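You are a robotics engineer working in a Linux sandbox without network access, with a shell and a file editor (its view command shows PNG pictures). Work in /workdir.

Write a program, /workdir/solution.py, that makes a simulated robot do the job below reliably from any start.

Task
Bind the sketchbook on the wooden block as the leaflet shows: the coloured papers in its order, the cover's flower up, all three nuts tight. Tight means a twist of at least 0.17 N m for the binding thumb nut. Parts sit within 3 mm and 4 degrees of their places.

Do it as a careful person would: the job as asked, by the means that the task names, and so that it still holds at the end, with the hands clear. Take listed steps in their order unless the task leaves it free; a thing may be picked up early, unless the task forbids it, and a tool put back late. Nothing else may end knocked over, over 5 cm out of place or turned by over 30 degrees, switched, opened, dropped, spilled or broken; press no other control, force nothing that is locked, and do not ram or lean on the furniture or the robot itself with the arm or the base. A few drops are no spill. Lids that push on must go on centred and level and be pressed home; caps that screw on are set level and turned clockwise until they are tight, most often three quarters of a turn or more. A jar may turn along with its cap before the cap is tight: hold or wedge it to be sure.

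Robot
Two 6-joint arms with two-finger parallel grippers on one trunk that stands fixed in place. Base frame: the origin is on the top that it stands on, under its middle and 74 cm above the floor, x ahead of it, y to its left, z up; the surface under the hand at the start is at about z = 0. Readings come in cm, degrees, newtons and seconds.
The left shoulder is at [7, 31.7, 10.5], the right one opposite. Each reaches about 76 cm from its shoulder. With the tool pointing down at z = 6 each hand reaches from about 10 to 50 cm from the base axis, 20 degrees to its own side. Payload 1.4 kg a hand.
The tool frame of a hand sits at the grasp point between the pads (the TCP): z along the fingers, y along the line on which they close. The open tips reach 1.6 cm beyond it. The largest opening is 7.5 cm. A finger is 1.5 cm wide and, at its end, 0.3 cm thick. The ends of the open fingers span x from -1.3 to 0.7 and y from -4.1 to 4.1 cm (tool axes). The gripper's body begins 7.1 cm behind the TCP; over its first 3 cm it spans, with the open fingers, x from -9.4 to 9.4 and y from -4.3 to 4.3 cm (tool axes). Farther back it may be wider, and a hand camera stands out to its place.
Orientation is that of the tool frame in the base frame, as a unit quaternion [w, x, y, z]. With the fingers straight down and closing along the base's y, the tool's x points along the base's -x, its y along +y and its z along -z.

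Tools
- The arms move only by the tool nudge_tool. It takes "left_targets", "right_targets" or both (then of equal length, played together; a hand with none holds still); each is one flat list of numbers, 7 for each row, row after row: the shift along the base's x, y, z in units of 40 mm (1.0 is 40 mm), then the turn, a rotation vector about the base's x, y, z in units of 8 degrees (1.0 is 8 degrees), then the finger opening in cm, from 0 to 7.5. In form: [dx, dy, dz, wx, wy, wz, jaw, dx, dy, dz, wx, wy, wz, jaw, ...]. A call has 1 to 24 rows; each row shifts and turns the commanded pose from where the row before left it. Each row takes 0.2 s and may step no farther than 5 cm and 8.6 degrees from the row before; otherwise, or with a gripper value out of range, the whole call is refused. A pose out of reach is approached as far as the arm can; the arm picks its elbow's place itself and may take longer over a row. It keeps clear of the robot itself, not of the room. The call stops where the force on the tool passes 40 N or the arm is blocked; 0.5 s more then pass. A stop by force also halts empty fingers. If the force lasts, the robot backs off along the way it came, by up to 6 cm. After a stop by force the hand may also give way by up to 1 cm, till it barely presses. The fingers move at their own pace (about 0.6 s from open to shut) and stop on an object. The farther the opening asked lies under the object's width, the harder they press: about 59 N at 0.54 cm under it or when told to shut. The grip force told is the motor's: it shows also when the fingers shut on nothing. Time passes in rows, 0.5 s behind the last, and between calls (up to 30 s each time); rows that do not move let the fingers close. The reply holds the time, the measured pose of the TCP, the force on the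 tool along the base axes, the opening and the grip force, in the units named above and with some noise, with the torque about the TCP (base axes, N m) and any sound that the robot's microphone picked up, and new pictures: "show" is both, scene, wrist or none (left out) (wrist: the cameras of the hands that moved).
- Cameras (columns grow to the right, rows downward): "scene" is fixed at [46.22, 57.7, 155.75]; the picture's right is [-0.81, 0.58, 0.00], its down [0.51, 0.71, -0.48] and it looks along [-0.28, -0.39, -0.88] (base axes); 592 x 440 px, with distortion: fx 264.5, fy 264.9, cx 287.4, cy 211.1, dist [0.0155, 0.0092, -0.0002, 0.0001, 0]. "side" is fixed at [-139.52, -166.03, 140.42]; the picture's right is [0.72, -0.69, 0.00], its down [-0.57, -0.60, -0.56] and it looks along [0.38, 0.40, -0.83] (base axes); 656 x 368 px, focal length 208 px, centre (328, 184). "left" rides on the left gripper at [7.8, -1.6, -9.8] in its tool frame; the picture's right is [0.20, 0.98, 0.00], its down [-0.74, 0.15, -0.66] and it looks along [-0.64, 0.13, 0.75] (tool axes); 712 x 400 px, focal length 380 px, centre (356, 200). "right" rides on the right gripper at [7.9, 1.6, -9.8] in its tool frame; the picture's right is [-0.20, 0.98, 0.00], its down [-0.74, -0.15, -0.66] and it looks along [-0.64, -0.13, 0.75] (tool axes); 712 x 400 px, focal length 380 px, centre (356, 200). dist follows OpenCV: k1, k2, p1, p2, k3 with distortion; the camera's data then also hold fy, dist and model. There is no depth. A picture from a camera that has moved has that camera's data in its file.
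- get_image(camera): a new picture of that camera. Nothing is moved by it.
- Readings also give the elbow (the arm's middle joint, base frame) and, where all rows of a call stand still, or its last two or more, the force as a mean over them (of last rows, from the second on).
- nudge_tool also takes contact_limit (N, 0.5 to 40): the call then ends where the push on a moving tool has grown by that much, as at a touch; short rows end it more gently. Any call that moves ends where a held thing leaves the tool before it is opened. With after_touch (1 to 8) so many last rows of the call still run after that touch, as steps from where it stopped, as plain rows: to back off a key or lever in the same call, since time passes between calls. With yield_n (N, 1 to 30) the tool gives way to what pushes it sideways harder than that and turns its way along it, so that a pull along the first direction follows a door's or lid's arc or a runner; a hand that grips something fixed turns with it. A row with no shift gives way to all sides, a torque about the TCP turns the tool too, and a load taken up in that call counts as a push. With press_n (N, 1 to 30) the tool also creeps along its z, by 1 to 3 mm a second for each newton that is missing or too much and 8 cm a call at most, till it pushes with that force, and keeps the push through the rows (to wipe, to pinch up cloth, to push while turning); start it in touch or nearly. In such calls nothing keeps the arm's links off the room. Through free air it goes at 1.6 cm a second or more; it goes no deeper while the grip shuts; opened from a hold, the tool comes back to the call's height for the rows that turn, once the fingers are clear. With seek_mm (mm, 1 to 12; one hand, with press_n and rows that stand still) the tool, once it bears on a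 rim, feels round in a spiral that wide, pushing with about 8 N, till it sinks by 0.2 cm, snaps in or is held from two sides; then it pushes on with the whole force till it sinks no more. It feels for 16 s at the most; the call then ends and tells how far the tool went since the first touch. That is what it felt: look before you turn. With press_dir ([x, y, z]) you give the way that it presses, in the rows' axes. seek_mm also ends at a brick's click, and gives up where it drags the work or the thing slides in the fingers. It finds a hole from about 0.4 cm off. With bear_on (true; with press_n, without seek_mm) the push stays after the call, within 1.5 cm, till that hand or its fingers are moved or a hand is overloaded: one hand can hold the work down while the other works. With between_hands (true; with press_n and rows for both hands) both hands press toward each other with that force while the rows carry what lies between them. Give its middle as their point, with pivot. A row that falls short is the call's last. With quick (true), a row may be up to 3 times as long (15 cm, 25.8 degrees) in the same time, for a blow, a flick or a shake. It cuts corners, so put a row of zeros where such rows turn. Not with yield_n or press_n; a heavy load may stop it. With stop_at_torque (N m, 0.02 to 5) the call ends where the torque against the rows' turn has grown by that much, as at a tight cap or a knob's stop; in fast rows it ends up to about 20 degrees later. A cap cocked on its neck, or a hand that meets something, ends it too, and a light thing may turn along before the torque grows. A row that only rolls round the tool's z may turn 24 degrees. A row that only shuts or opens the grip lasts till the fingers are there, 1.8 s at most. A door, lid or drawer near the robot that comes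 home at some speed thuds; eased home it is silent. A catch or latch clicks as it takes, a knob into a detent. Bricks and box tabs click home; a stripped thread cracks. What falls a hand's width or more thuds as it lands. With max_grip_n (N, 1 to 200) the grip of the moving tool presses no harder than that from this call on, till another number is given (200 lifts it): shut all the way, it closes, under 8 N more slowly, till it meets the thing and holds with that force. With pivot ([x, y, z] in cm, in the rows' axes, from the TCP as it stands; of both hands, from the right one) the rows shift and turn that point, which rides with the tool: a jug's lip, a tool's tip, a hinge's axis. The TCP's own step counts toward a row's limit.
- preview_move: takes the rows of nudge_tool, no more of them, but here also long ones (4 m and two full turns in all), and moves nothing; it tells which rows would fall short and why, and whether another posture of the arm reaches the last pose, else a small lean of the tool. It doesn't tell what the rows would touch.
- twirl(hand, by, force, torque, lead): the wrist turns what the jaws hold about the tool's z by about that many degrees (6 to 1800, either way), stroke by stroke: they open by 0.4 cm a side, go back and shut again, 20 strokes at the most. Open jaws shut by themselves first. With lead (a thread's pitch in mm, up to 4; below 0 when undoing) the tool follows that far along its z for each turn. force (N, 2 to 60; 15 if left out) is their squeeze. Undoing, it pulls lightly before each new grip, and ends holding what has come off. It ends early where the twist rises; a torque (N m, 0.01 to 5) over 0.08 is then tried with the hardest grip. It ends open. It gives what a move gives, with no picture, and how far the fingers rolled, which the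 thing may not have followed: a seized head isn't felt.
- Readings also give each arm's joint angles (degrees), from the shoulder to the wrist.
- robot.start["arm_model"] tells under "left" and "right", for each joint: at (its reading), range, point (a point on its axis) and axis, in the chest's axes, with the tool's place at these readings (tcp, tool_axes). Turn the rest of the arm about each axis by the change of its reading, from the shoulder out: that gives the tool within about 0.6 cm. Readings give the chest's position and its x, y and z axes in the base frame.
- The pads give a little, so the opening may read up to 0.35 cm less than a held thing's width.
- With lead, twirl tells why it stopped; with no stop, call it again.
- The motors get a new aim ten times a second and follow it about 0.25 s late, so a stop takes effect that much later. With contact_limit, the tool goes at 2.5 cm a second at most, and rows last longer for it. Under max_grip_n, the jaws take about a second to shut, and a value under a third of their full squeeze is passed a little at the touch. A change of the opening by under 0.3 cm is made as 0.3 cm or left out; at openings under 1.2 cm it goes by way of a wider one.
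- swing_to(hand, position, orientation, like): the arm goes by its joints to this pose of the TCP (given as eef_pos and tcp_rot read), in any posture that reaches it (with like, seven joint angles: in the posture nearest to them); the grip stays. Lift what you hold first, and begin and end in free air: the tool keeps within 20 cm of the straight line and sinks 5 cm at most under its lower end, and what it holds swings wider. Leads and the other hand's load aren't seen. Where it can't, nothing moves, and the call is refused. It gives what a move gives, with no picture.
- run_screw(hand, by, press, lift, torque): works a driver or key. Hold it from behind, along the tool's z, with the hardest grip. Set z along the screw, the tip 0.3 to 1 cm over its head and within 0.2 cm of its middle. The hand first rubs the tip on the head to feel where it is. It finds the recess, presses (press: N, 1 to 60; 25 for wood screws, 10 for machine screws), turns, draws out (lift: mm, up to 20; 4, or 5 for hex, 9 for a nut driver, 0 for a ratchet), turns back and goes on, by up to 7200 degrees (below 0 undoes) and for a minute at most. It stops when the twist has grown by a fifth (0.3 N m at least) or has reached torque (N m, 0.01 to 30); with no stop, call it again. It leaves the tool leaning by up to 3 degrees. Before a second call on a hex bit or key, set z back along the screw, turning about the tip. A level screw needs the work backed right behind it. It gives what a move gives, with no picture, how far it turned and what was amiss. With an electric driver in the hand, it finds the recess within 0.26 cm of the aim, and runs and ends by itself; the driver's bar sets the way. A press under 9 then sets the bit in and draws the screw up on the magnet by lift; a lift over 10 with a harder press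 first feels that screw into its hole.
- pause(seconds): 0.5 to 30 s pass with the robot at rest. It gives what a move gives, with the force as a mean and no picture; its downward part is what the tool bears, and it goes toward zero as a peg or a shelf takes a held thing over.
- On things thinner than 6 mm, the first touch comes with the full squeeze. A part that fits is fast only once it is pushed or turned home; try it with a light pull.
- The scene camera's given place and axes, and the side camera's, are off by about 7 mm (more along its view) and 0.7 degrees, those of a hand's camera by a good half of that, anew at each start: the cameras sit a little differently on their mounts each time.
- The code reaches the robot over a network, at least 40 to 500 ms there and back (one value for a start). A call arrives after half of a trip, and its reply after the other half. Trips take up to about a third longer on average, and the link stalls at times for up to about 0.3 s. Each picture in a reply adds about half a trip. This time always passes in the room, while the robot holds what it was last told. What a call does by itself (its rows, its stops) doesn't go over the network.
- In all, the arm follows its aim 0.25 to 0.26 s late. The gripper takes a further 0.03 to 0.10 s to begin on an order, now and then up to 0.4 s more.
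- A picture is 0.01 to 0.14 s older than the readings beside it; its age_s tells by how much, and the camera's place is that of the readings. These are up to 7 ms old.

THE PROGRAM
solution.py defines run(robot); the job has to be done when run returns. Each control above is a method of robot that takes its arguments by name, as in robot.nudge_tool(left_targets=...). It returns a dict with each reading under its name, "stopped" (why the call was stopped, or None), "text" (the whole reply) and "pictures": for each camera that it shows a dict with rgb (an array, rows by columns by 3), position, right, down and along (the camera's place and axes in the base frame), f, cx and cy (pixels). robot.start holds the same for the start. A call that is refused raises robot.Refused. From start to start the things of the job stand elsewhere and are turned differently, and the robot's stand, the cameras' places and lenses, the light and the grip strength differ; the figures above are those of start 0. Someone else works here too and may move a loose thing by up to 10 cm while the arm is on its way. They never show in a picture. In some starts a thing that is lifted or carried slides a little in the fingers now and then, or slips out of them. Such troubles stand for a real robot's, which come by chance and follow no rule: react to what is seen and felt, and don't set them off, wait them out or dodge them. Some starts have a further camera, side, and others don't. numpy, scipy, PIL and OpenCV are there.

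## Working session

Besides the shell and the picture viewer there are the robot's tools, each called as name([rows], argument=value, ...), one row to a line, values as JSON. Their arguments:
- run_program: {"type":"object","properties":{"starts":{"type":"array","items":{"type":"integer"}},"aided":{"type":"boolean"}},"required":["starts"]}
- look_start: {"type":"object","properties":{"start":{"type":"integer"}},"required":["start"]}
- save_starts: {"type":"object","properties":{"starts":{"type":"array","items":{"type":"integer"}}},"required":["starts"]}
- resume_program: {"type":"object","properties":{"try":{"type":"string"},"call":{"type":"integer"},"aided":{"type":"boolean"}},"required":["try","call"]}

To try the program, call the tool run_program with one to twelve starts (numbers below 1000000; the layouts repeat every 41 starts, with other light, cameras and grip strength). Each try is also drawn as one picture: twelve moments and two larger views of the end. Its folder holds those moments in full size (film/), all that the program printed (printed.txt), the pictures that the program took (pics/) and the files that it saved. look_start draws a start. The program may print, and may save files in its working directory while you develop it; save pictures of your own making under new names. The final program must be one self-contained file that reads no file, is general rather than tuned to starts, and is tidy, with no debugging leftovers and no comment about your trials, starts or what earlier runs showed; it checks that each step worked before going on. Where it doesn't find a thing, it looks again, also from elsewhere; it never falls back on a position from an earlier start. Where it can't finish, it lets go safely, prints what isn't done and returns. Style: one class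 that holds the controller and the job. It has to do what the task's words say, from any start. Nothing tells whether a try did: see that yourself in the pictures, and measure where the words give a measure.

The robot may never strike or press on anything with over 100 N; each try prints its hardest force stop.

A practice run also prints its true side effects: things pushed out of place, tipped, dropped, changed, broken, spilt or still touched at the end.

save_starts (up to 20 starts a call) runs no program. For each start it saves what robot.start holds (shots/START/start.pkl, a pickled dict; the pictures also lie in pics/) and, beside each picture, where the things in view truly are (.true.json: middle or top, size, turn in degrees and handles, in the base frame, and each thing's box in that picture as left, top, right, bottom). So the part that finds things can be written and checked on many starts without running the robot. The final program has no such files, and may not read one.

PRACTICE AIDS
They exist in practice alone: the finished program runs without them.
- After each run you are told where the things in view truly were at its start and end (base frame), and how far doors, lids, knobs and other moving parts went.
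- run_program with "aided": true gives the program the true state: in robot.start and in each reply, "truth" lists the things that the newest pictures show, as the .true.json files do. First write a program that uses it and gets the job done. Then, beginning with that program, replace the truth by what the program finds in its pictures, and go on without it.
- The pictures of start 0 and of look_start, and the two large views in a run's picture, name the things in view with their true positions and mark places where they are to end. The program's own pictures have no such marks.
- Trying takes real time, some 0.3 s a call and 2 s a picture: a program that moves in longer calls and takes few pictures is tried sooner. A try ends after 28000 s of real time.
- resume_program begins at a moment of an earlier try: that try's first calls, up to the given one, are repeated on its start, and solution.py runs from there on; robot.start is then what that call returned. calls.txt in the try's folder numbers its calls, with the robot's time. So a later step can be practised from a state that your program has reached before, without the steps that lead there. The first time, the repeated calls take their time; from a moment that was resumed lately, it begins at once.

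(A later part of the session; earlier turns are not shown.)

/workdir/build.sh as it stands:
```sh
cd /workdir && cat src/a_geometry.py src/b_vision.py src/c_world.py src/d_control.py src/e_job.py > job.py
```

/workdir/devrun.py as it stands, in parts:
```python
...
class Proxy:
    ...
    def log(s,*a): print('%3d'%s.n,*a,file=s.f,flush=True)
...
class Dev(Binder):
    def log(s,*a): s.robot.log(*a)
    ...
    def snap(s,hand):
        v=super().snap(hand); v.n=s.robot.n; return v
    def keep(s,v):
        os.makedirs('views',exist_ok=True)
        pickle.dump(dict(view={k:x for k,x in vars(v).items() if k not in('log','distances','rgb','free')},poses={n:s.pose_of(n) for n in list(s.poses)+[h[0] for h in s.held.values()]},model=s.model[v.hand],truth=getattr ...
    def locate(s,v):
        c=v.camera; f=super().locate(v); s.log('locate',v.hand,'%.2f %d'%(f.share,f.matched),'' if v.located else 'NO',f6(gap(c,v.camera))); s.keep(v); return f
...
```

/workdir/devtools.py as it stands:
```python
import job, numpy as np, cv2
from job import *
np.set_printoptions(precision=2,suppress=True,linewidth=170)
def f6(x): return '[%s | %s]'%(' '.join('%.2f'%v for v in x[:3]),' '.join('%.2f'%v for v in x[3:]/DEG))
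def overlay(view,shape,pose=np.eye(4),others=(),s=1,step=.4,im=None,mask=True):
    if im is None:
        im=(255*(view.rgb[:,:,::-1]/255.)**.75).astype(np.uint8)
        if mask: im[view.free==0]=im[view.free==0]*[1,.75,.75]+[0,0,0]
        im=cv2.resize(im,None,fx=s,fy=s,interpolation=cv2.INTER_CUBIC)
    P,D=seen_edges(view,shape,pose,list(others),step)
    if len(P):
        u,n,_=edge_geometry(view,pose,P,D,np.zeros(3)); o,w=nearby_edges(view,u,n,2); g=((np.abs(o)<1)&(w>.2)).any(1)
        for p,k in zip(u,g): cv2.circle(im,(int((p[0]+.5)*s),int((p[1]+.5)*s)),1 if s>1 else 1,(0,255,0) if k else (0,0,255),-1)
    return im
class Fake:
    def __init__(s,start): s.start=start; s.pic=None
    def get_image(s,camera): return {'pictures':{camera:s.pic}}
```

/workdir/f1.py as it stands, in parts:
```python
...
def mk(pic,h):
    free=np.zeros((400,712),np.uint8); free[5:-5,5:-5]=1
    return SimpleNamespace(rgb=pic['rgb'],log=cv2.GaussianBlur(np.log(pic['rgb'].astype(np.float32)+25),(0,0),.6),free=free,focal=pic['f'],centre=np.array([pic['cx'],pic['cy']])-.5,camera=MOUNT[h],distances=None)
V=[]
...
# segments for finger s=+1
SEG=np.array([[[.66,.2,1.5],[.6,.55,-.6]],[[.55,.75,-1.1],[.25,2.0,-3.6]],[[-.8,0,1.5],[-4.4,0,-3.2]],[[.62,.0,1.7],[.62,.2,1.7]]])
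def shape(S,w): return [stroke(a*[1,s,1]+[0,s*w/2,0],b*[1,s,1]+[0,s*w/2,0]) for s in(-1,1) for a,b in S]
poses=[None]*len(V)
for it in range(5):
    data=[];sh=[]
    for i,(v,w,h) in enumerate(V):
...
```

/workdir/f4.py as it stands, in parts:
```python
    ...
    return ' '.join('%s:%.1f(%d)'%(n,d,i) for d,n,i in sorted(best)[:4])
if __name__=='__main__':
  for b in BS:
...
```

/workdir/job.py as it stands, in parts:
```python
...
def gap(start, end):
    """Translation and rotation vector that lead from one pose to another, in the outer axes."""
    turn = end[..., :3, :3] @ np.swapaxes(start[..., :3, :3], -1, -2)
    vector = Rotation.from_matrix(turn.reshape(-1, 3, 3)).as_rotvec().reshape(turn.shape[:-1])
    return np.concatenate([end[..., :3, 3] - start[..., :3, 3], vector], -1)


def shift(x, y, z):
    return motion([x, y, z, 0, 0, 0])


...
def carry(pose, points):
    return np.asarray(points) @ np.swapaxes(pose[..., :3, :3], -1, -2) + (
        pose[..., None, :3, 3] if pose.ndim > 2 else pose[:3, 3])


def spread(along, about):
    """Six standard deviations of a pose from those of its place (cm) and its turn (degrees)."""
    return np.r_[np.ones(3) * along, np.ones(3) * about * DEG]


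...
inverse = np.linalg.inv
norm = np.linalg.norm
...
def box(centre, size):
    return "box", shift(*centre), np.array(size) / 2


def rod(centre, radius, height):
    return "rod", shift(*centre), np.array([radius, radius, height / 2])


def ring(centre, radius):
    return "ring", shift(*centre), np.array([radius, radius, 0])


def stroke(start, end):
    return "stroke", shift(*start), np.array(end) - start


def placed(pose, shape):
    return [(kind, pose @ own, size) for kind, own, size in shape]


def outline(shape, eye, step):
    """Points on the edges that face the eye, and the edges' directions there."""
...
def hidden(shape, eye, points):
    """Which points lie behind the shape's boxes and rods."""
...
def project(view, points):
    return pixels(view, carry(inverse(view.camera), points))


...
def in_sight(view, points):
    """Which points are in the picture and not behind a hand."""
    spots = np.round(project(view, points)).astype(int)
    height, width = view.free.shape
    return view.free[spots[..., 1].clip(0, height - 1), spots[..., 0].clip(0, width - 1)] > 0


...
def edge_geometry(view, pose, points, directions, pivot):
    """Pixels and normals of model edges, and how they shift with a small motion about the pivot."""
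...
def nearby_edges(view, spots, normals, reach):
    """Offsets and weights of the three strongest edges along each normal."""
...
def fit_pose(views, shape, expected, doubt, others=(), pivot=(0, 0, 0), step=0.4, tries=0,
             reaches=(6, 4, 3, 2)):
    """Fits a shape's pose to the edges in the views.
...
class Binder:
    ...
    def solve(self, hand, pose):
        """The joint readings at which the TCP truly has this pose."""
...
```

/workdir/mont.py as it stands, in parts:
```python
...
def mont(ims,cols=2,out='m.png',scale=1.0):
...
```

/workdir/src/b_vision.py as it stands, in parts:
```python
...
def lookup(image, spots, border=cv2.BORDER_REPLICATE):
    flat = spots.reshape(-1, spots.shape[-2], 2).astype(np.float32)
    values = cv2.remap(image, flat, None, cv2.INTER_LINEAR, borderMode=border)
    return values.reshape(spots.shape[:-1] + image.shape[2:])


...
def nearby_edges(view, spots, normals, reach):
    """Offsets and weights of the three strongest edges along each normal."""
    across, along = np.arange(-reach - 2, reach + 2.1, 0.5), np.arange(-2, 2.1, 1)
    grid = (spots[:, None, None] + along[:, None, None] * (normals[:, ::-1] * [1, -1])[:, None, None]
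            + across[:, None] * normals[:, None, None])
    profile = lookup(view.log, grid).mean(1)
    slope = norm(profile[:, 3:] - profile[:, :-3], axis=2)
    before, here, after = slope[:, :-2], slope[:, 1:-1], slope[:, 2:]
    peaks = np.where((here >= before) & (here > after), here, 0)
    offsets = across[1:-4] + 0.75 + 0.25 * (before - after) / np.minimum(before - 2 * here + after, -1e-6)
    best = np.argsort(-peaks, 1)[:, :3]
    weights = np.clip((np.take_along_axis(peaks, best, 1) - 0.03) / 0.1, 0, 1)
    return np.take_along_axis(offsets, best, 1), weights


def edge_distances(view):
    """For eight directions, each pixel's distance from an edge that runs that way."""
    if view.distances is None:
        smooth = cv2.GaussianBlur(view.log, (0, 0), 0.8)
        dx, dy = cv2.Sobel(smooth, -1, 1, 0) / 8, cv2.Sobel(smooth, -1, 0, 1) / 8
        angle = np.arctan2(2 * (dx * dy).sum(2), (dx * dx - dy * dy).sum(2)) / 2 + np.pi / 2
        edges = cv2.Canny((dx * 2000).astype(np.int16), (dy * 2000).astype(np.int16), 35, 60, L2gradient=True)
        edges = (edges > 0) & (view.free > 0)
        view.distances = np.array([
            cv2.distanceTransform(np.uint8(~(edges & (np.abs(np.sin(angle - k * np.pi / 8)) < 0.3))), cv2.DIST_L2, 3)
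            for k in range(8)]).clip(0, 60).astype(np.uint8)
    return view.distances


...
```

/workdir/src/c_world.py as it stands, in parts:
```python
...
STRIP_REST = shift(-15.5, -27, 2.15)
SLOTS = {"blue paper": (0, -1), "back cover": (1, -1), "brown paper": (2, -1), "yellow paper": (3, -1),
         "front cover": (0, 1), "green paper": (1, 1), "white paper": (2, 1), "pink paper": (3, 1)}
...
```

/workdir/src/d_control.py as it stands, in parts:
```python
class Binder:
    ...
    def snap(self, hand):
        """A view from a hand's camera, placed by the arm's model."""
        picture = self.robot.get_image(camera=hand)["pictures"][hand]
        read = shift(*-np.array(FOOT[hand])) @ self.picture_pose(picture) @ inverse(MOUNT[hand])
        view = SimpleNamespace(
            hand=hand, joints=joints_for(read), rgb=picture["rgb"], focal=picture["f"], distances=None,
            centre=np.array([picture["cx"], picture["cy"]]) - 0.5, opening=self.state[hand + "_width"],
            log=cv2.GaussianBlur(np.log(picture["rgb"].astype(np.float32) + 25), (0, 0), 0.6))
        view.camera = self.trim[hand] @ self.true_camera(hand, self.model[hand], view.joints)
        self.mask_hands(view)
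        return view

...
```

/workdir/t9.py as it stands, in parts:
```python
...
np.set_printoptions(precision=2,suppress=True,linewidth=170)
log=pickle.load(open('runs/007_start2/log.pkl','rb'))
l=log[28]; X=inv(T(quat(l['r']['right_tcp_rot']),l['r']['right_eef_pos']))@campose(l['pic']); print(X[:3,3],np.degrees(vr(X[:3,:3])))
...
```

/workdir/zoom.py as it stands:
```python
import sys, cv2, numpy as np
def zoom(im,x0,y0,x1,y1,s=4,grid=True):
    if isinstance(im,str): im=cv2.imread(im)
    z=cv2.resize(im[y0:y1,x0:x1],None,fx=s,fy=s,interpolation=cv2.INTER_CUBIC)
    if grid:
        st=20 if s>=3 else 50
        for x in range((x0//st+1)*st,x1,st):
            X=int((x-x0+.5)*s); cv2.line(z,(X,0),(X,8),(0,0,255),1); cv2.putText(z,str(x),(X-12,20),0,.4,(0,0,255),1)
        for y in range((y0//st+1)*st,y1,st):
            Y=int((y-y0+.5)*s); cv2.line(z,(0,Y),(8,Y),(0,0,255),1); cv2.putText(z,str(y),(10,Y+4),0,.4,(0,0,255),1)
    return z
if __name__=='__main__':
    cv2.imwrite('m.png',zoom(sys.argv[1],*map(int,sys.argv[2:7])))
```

View /workdir/m.png

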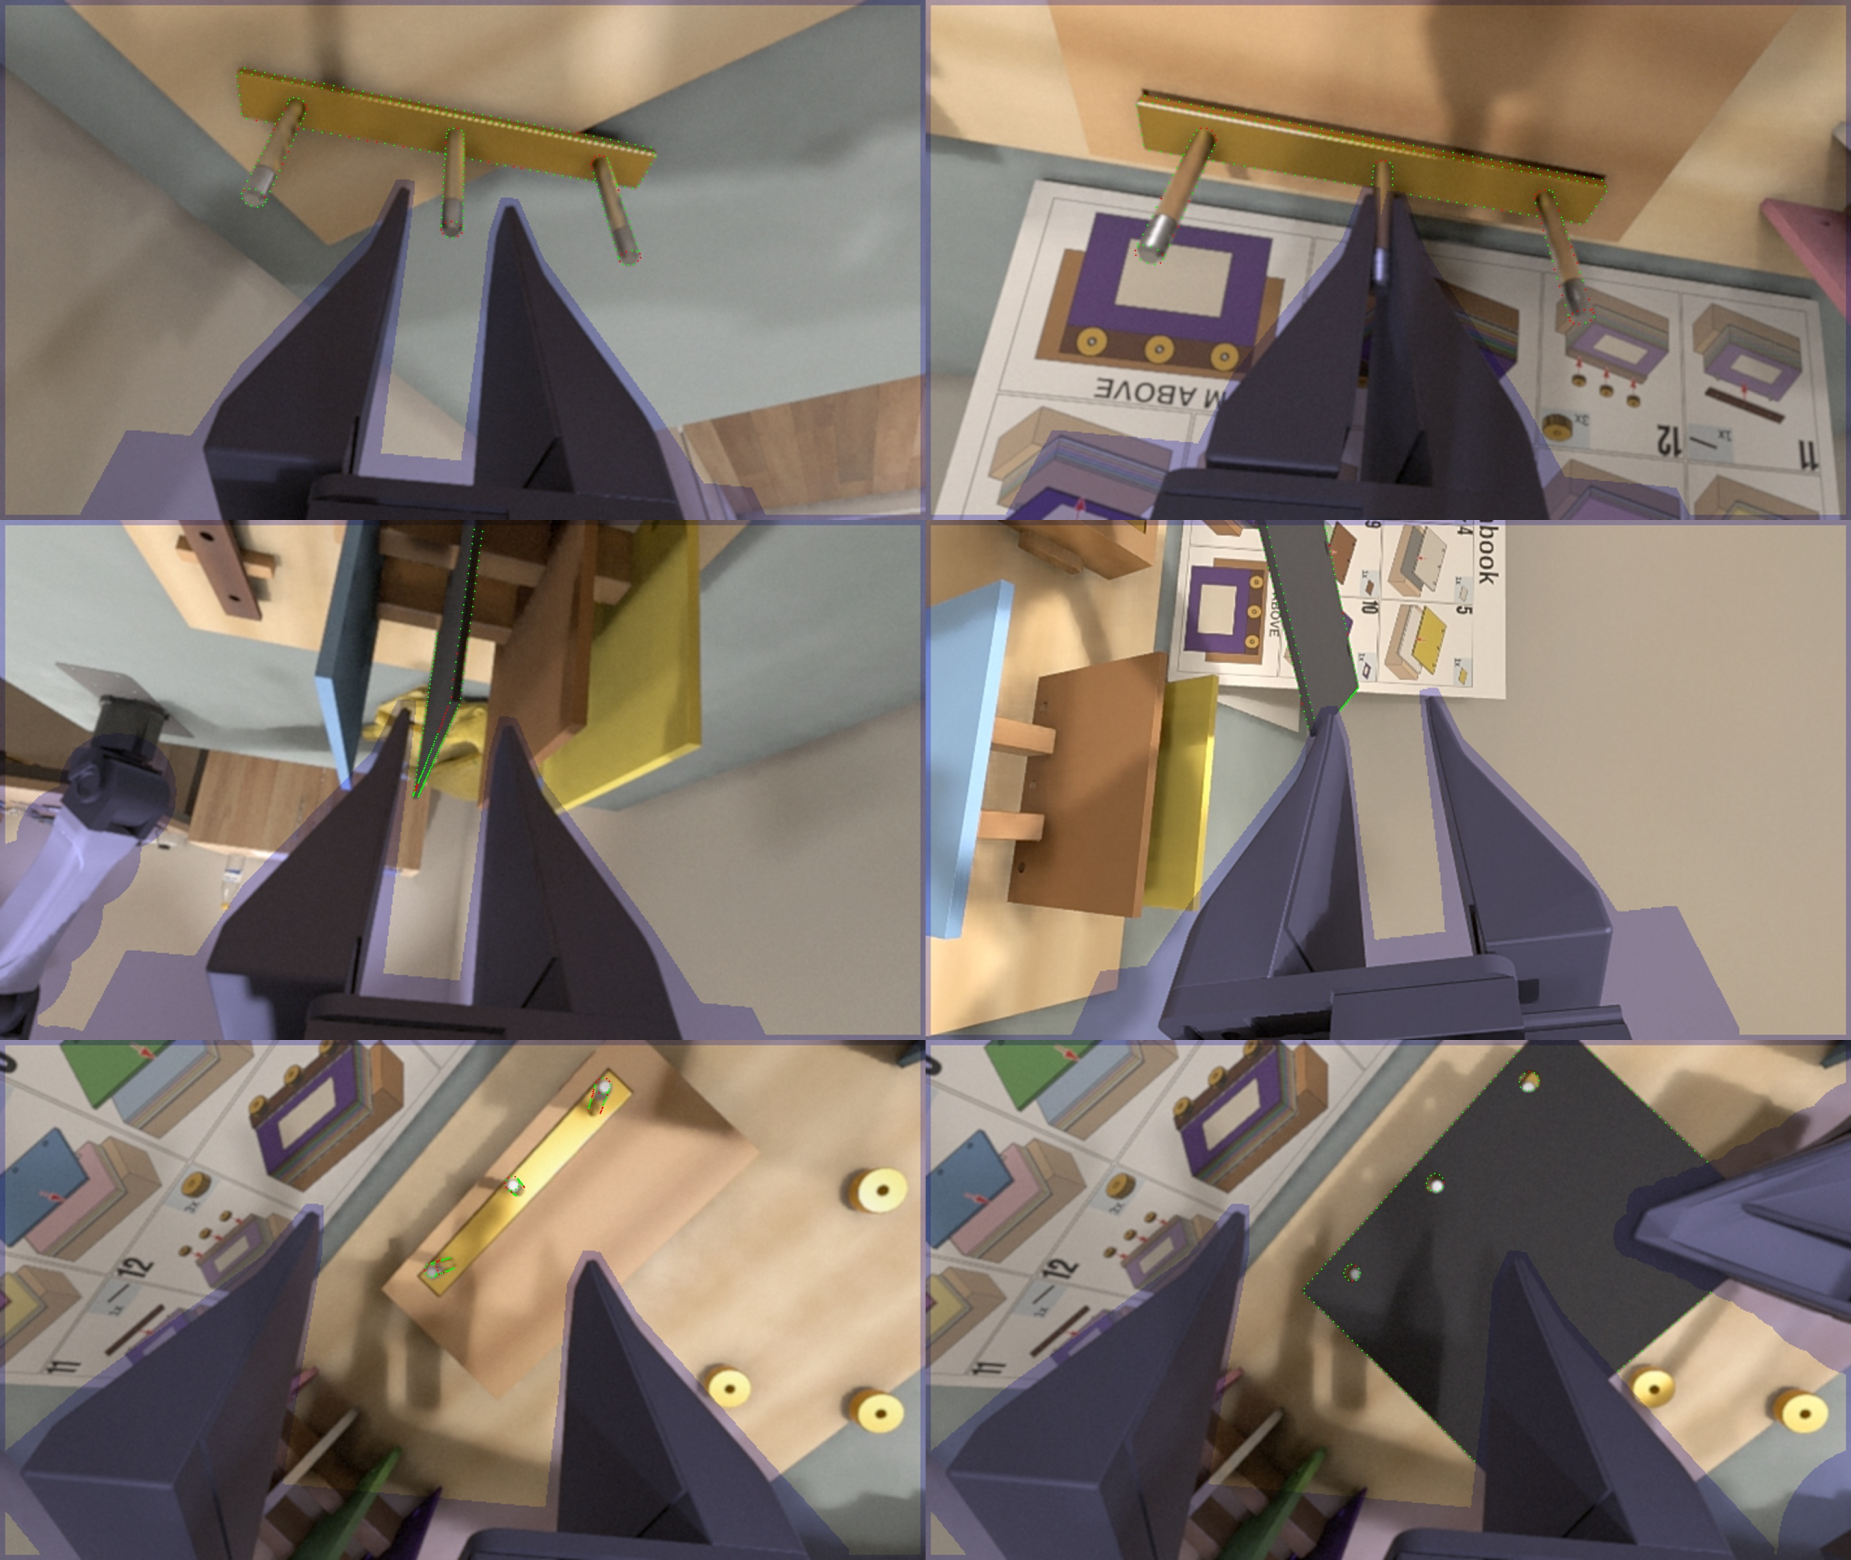

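```bash
cd /workdir && python - <<'E'
s=open('src/b_vision.py').read()
s=s.replace('''    profile = lookup(view.log, grid).mean(1)
    slope = norm(profile[:, 3:] - profile[:, :-3], axis=2)
''','''    profile = lookup(view.image, grid).mean(1)
    rise = profile[:, 3:] - profile[:, :-3]
    slope = norm(rise, axis=2)
    contrast = norm(rise / (profile[:, 3:] + profile[:, :-3] + 50) * 2, axis=2)[:, 1:-1]
''').replace("peaks = np.where((here >= before) & (here > after), here, 0)","peaks = np.where((here >= before) & (here > after), contrast, 0)")
s=s.replace("smooth = cv2.GaussianBlur(view.log, (0, 0), 0.8)","smooth = cv2.GaussianBlur(np.log(view.image + 25), (0, 0), 0.8)")
open('src/b_vision.py','w').write(s)
s=open('src/d_control.py').read()
s=s.replace('log=cv2.GaussianBlur(np.log(picture["rgb"].astype(np.float32) + 25), (0, 0), 0.6))','image=cv2.GaussianBlur(picture["rgb"].astype(np.float32), (0, 0), 0.6))')
open('src/d_control.py','w').write(s)
s=open('f1.py').read()
s=s.replace("log=cv2.GaussianBlur(np.log(pic['rgb'].astype(np.float32)+25),(0,0),.6)","image=cv2.GaussianBlur(pic['rgb'].astype(np.float32),(0,0),.6)")
s=s.replace("SEG=np.array([[[.66,.2,1.5],[.6,.55,-.6]],[[.55,.75,-1.1],[.25,2.0,-3.6]],[[-.8,0,1.5],[-4.4,0,-3.2]],[[.62,.0,1.7],[.62,.2,1.7]]])","SEG=np.array([[[0.60, 0.25, 1.50], [0.58, 0.64, -0.60]], [[0.60, 0.69, -1.12], [0.60, 1.78, -3.72]],[[-0.65, -0.04, 1.39], [-4.65, 0.19, -3.02]], [[0.5, 0.02, 1.61], [0.53, 0.20, 1.61]]])").replace("range(5):\n    data","range(2):\n    data")
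open('f1.py','w').write(s)
s=open('devrun.py').read(); s=s.replace("('log','distances'","('image','distances'"); open('devrun.py','w').write(s)
E
sh build.sh; python f1.py | cut -c1-200
cat >> devtools.py <<'E'
import pickle,glob
def loadview(run,n):
    d=pickle.load(open('/workdir/runs/%s/views/%04d.pkl'%(run,n),'rb')); v=SimpleNamespace(**d['view'])
    v.rgb=cv2.imread(glob.glob('/workdir/runs/%s/pics/%03d_%s.png'%(run,n,v.hand))[0])[:,:,::-1].copy()
    v.image=cv2.GaussianBlur(v.rgb.astype(np.float32),(0,0),.6); v.distances=None; v.free=np.unpackbits(d['free']).reshape(400,712); v.poses=d['poses']; v.truth=d['truth']; v.model=d['model']
    return v
E
python - <<'E'
import sys; sys.path.insert(0,'/workdir')
from zoom import zoom; from mont import mont
R='/workdir/runs/008_start2/pics/'
mont([zoom(R+'082_left.png',140,50,290,220,5),zoom(R+'085_left.png',150,0,300,170,5),zoom(R+'115_left.png',380,30,500,170,6),zoom(R+'146_left.png',380,30,500,170,6)],2,out='/workdir/m.png')
E
```

```text
0 share [0.97 0.99 1.  ] rms [np.float64(0.08), np.float64(0.07), np.float64(0.25), np.float64(0.2)] mean [-0.   -0.02  0.02  0.01  0.    0.01] sd [0.21 0.2  0.5  0.13 0.1  0.21]
[[ 0.6   0.25  1.5   0.58  0.63 -0.6 ]
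 [ 0.6   0.69 -1.12  0.6   1.77 -3.71]
 [-0.64 -0.05  1.37 -4.64  0.18 -3.02]
 [ 0.47  0.02  1.57  0.52  0.2   1.59]]
1 share [0.97 0.99 1.  ] rms [np.float64(0.08), np.float64(0.07), np.float64(0.25), np.float64(0.21)] mean [-0.   -0.01  0.02  0.01  0.    0.01] sd [0.21 0.2  0.5  0.13 0.1  0.22]
[[ 0.59  0.24  1.49  0.58  0.63 -0.61]
 [ 0.6   0.68 -1.12  0.6   1.76 -3.71]
 [-0.63 -0.05  1.37 -4.63  0.18 -3.03]
 [ 0.47  0.02  1.54  0.53  0.2   1.56]][ WARN:0@0.010] global loadsave.cpp:275 findDecoder imread_('/workdir/runs/008_start2/pics/082_left.png'): can't open/read file: check file path/integrity
Traceback (most recent call last):
  File "<stdin>", line 4, in <module>
  File "/workdir/zoom.py", line 4, in zoom
    z=cv2.resize(im[y0:y1,x0:x1],None,fx=s,fy=s,interpolation=cv2.INTER_CUBIC)
                 ~~^^^^^^^^^^^^^
TypeError: 'NoneType' object is not subscriptable
```

View /workdir/m.png

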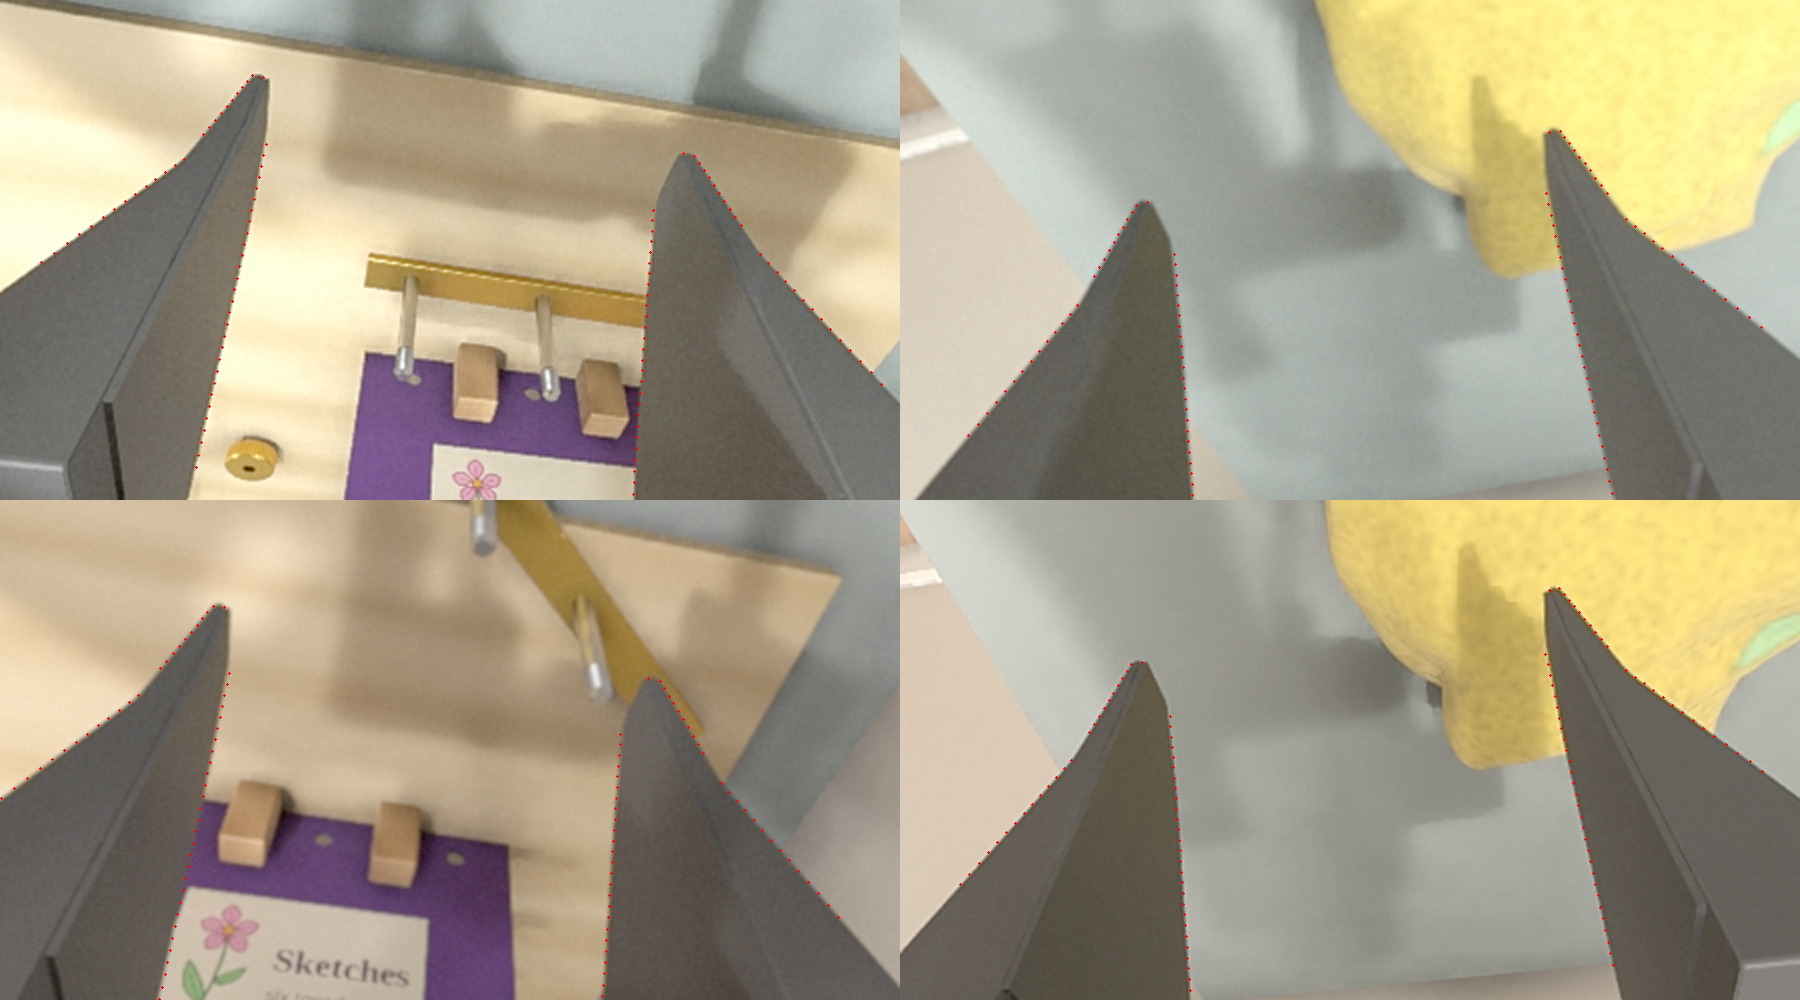

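```bash
cd /workdir && ls runs/008_start2/pics/*.png | xargs -n1 basename | tr '\n' ' '; head -8 runs/008_start2/calls.txt | cut -c1-150; ls runs/008_start2/views | tr '\n' ' '
```

```text
000_left.png 000_right.png 000_scene.png 004_left.png 006_left.png 009_left.png 011_left.png 014_left.png 016_left.png 019_left.png 021_left.png 024_left.png 029_right.png 031_right.png 034_right.png 037_right.png 042_right.png 049_left.png 052_left.png 063_left.png 068_left.png 070_left.png 075_left.png 081_left.png 087_left.png 093_left.png 098_left.png 101_left.png 104_left.png 108_left.png 122_right.png 139_left.png 144_left.png 148_left.png 150_left.png 151_left.png 157_left.png 162_left.png 168_left.png 173_left.png 175_left.png 177_left.png 180_left.png 182_left.png 185_left.png 1 1.3 s nudge_tool
2 5.8 s nudge_tool
3 6.2 s get_image
4 10.3 s nudge_tool
5 10.7 s get_image
6 13.3 s nudge_tool
7 13.6 s get_image
8 18.0 s nudge_tool
0003.pkl 0005.pkl 0007.pkl 0009.pkl 0011.pkl 0013.pkl 0015.pkl 0017.pkl 0019.pkl 0023.pkl 0025.pkl 0027.pkl 0029.pkl 0033.pkl 0038.pkl 0041.pkl 0049.pkl 0054.pkl 0055.pkl 0060.pkl 0065.pkl 0070.pkl 0075.pkl 0080.pkl 0082.pkl 0085.pkl 0088.pkl 0100.pkl 0115.pkl 0119.pkl 0123.pkl 0125.pkl 0126.pkl 0131.pkl 0136.pkl 0141.pkl 0146.pkl 0148.pkl 0150.pkl 0152.pkl 0154.pkl 0157.pkl 
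```

```bash
cd /workdir && python - <<'E'
s=open('devrun.py').read()
s=s.replace("os.makedirs('views',exist_ok=True)\n","os.makedirs('views',exist_ok=True)\n        if not os.path.exists('views/%04d.pkl'%v.n): s.robot.k=getattr(s.robot,'k',0)\n") if 0 else s
open('devrun.py','w').write(s)
s=open('devtools.py').read()
s=s.replace("v.rgb=cv2.imread(glob.glob('/workdir/runs/%s/pics/%03d_%s.png'%(run,n,v.hand))[0])[:,:,::-1].copy()","v.rgb=cv2.imread(picfile(run,n))[:,:,::-1].copy()")
s+='''
import os
def picfile(run,n):
    R='/workdir/runs/%s/'%run; vs=sorted(int(f[:4]) for f in os.listdir(R+'views'))
    ps=sorted((f for f in os.listdir(R+'pics') if f.endswith('png') and not f.startswith('000')),key=lambda f:int(f.split('_')[0]))
    ps=ps[len(ps)-len(vs):] if len(ps)>len(vs) else ps
    return R+'pics/'+ps[vs.index(n)]
'''
open('devtools.py','w').write(s)
s=open('devrun.py').read()
s=s.replace("v=super().snap(hand); v.n=s.robot.n; return v","v=super().snap(hand); v.n=s.robot.n; s.keep(v); return v")
open('devrun.py','w').write(s)
E
python - <<'E'
import sys; sys.path.insert(0,'/workdir')
from zoom import zoom; from mont import mont; from devtools import *
P=lambda n: picfile('008_start2',n)
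mont([zoom(P(82),140,50,290,220,5),zoom(P(85),150,0,300,170,5),zoom(P(115),380,30,500,170,6),zoom(P(146),380,30,500,170,6)],2,out='/workdir/m.png')
E
```

```text
(no output)
```

View /workdir/m.png

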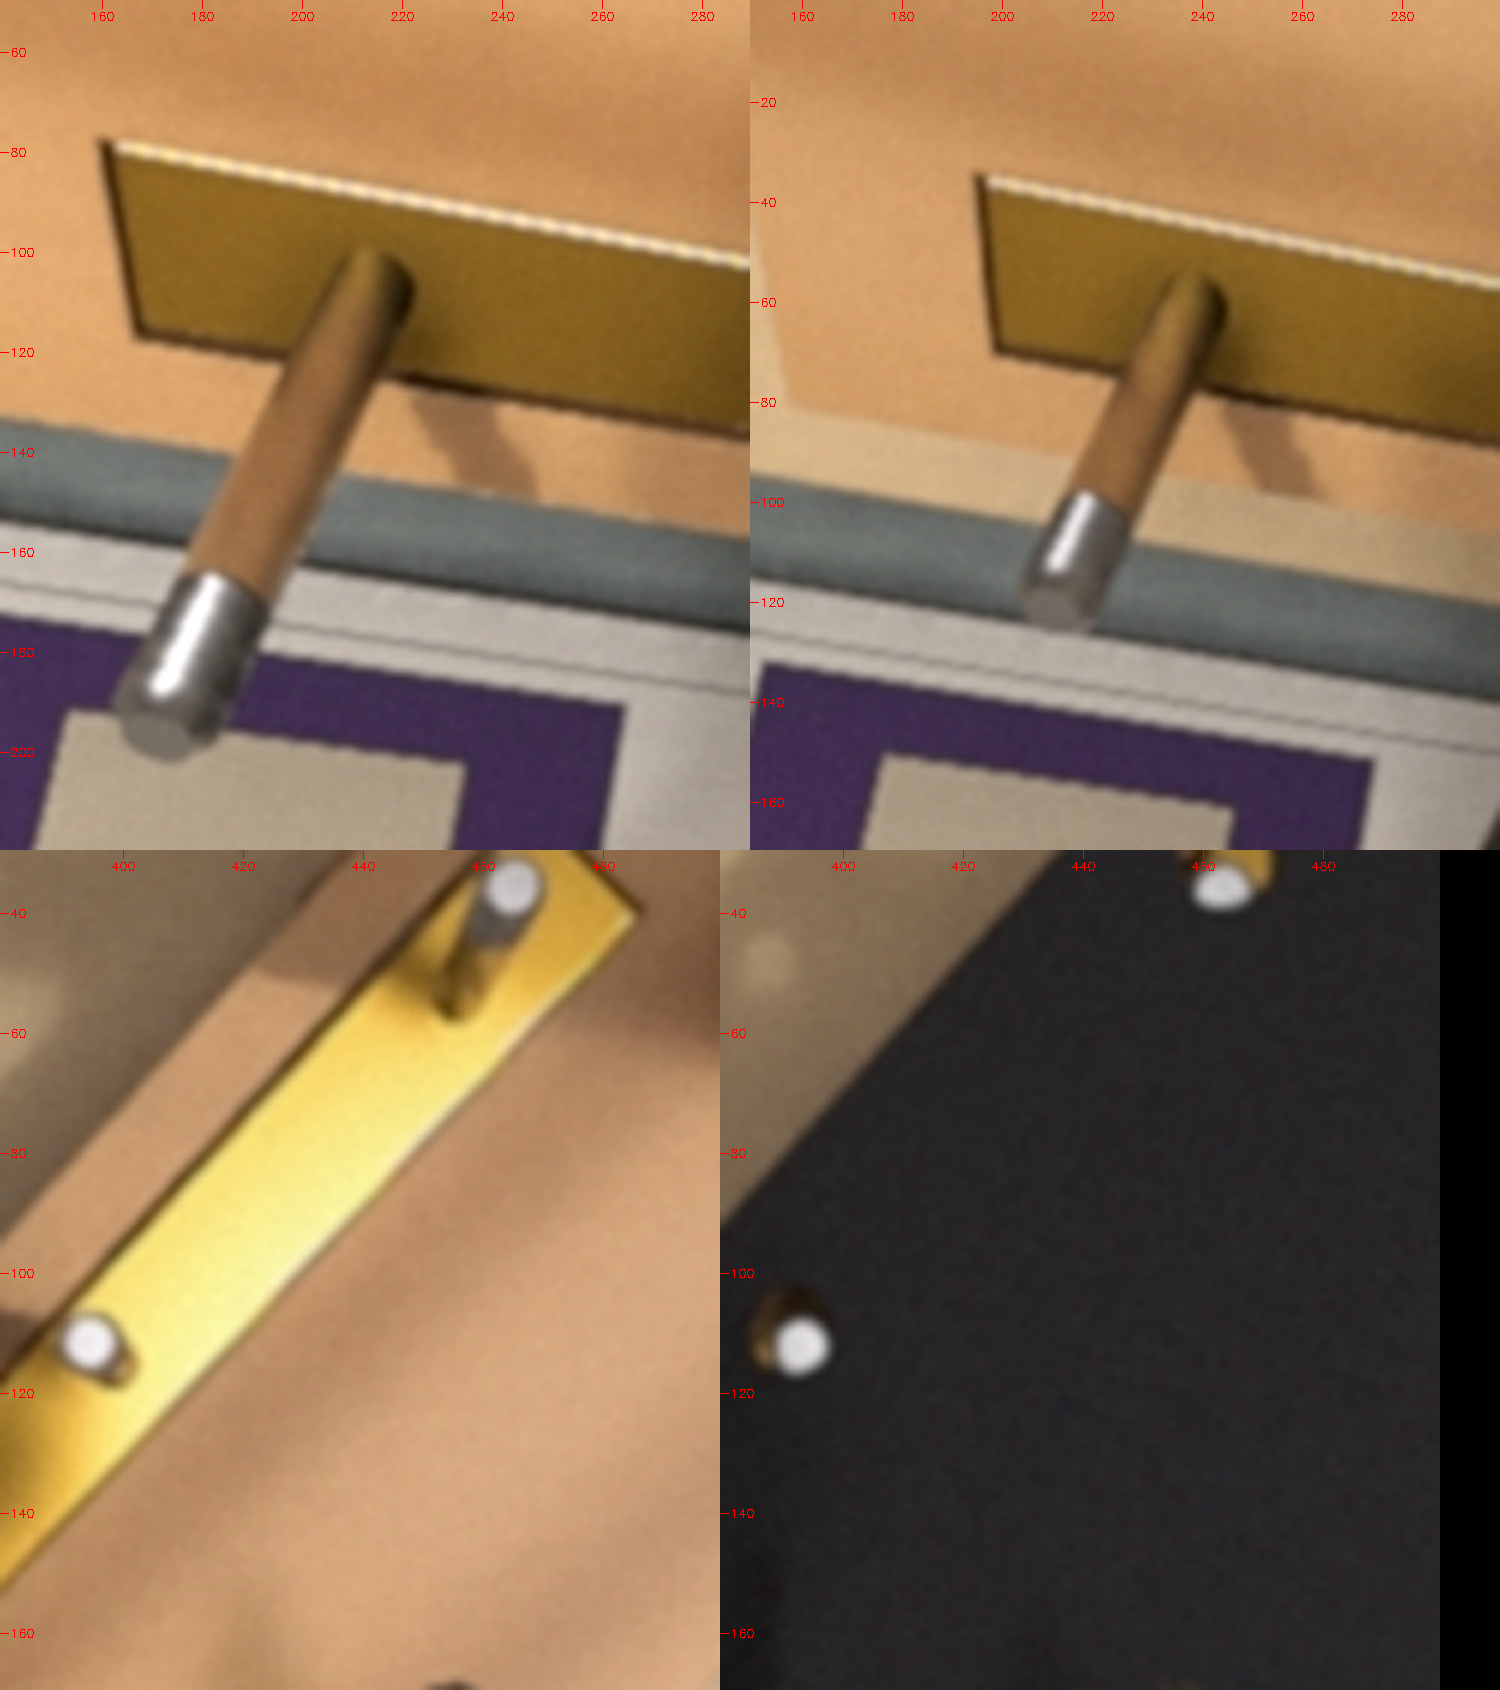

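```bash
cd /workdir && cat > fitdim.py <<'E'
from devtools import *
def fitdim(items,make,p0,sd,iters=3,step=.15,reach=3):
    """items: (view,pose,doubt,others); make(p)->list of (tag,primitive)"""
    p=np.array(p0,float); items=[list(i) for i in items]; E=[i[1] for i in items]
    for it in range(iters):
        rows=[];res=[];tags=[];n=len(p)+6*len(items)
        for k,(v,pose,doubt,oth) in enumerate(items):
            sh=make(p); pose=items[k][1]=fit_pose([v],[s for _,s in sh],pose,doubt,oth,step=step,reaches=(4,3,2)).pose; eye=carry(inverse(pose),v.camera[:3,3])
            for j,(tag,prim) in enumerate(sh):
                try: P,D=outline([prim],eye,step)
                except ValueError: continue
                W=carry(pose,P); ok=in_sight(v,W)&~hidden(placed(pose,[s for _,s in sh])+oth,v.camera[:3,3],W)
                if not ok.any(): continue
                u,nr,J=edge_geometry(v,pose,P,D,np.zeros(3)); o,w=nearby_edges(v,u,nr,reach); i=np.argmax(w*np.exp(-.5*(o/1.5)**2),1); o=o[np.arange(len(o)),i]; w=w[np.arange(len(w)),i]; ok&=(w>.3)&(np.abs(o)<2.5)
                A=np.zeros((len(P),n)); A[:,len(p)+6*k:len(p)+6*k+6]=J
                for a in range(len(p)):
                    q=p.copy(); q[a]+=1e-5; P2=outline([make(q)[j][1]],eye,step)[0]
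                    if len(P2)==len(P): A[:,a]=((project(v,carry(pose,P2))-u)*nr).sum(1)/1e-5
                rows.append(A[ok]); res.append(o[ok]); tags+=[tag]*ok.sum()
        A=np.vstack(rows); r=np.concatenate(res); pri=np.r_[sd,np.concatenate([i[2] for i in items])]; x=np.zeros(n)
        for _ in range(4): w=1/(1+((r-A@x)/.5)**2); x=np.linalg.solve(A.T@(A*w[:,None])+np.diag(pri**-2.),A.T@(w*r))
        p+=x[:len(p)]; tags=np.array(tags); print(np.round(p,3).tolist(),{t:(int((tags==t).sum()),round(float(np.median(np.abs((r-A@x)[tags==t]))),2)) for t in sorted(set(tags.tolist()))})
    return p,[i[1] for i in items]
if __name__=='__main__':
    R='008_start2'; V={n:loadview(R,n) for n in(38,41,49,54,60,65,70,75,80,85,115,119,123,125,131,136,146)}
    def bar(p): w,l,t,r,h,rt,ht,pitch=p; return [('plate',box((0,0,-t/2),(w,l,t)))]+[('post',rod((0,y*pitch,h/2),r,h)) for y in(0,-1,1)]+[('tip',ring((0,y*pitch,ht),rt)) for y in(0,-1,1)]
    p,po=fitdim([(V[n],V[n].poses['bar']@shift(0,0,.15),spread(.2,1),[]) for n in(38,41,49,54,60,65,70,75,80)],bar,[1.6,14,.4,.3,4.55,.21,4.7,5.2],[.1,.001,.1,.1,.2,.1,.2,.1],4)
    for M in po: print(f6(gap(np.eye(4),M)))
    def sheet(p): w,l,hx,r,pitch=p; return [('edge',box((0,0,0),(w,l,.3)))]+[('hole',ring((hx,y*pitch,.15),r)) for y in(0,-1,1)]
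    fitdim([(V[n],V[n].poses['back cover'],spread(.5,2),[]) for n in(125,131,136,146)],sheet,[11.8,14.8,4.8,.36,5.2],[.1,.001,.1,.1,.1])
    log=pickle.load(open('runs/007_start2/log.pkl','rb'))
    def blk(p): gx,gw,gl,w,l=p; C=[np.array([gx+a*gw/2,b*gl/2,5.9]) for a,b in((1,1),(1,-1),(-1,-1),(-1,1))]; return [('block',box((0,0,3.4),(w,l,5)))]+[('g%d'%k,stroke(C[k-1],C[k])) for k in range(4)]+[('board',box((-6,0,.45),(30,80,.9)))]
    fitdim([(loadview(R,n),np.eye(4),spread(.1,.2),[]) for n in(3,5,7,13,15,17,19,23,27,29,33)],blk,[2.7,1.68,14.1,9,18],[.1]*5)
E
python fitdim.py
```

```text
[1.592, 14.0, 0.327, 0.297, 4.563, 0.2, 4.733, 5.226] {'plate': (2532, 0.15), 'post': (1466, 0.37), 'tip': (190, 0.29)}
[1.589, 14.0, 0.317, 0.296, 4.571, 0.198, 4.74, 5.229] {'plate': (2535, 0.16), 'post': (1484, 0.38), 'tip': (188, 0.24)}
[1.587, 14.0, 0.318, 0.295, 4.58, 0.197, 4.746, 5.229] {'plate': (2536, 0.16), 'post': (1496, 0.38), 'tip': (186, 0.23)}
[1.585, 14.0, 0.319, 0.294, 4.583, 0.197, 4.75, 5.229] {'plate': (2535, 0.15), 'post': (1506, 0.38), 'tip': (185, 0.24)}
[-18.78 32.39 1.32 | -0.77 0.07 137.96]
[-18.77 32.37 1.35 | -0.63 0.04 138.01]
[2.53 -0.13 8.78 | -0.49 0.85 -0.20]
[2.69 0.13 7.30 | 0.06 0.45 -0.02]
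[2.80 0.06 6.57 | -0.30 -0.39 -0.14]
[2.54 -0.04 6.34 | -0.26 0.33 -0.24]
[2.63 -0.04 6.36 | -0.17 0.30 -0.15]
[2.74 -0.01 6.50 | -0.21 -0.15 -0.17]
[2.67 -0.01 6.52 | -0.19 0.09 -0.16]
[11.797, 14.8, 4.789, 0.352, 5.192] {'edge': (920, 0.08), 'hole': (175, 0.33)}
[11.797, 14.8, 4.788, 0.351, 5.187] {'edge': (920, 0.08), 'hole': (165, 0.32)}
[11.797, 14.8, 4.788, 0.35, 5.187] {'edge': (920, 0.08), 'hole': (165, 0.34)}
[2.7, 1.765, 14.152, 8.992, 18.0] {'block': (4235, 0.15), 'board': (1362, 0.17), 'g0': (99, 0.08), 'g1': (681, 0.14), 'g2': (68, 0.18), 'g3': (633, 0.18)}
[2.7, 1.767, 14.157, 8.993, 18.003] {'block': (4204, 0.15), 'board': (1363, 0.17), 'g0': (99, 0.1), 'g1': (677, 0.14), 'g2': (67, 0.19), 'g3': (669, 0.19)}
[2.7, 1.767, 14.158, 8.994, 18.004] {'block': (4223, 0.15), 'board': (1365, 0.17), 'g0': (99, 0.1), 'g1': (676, 0.14), 'g2': (68, 0.2), 'g3': (671, 0.18)}
```

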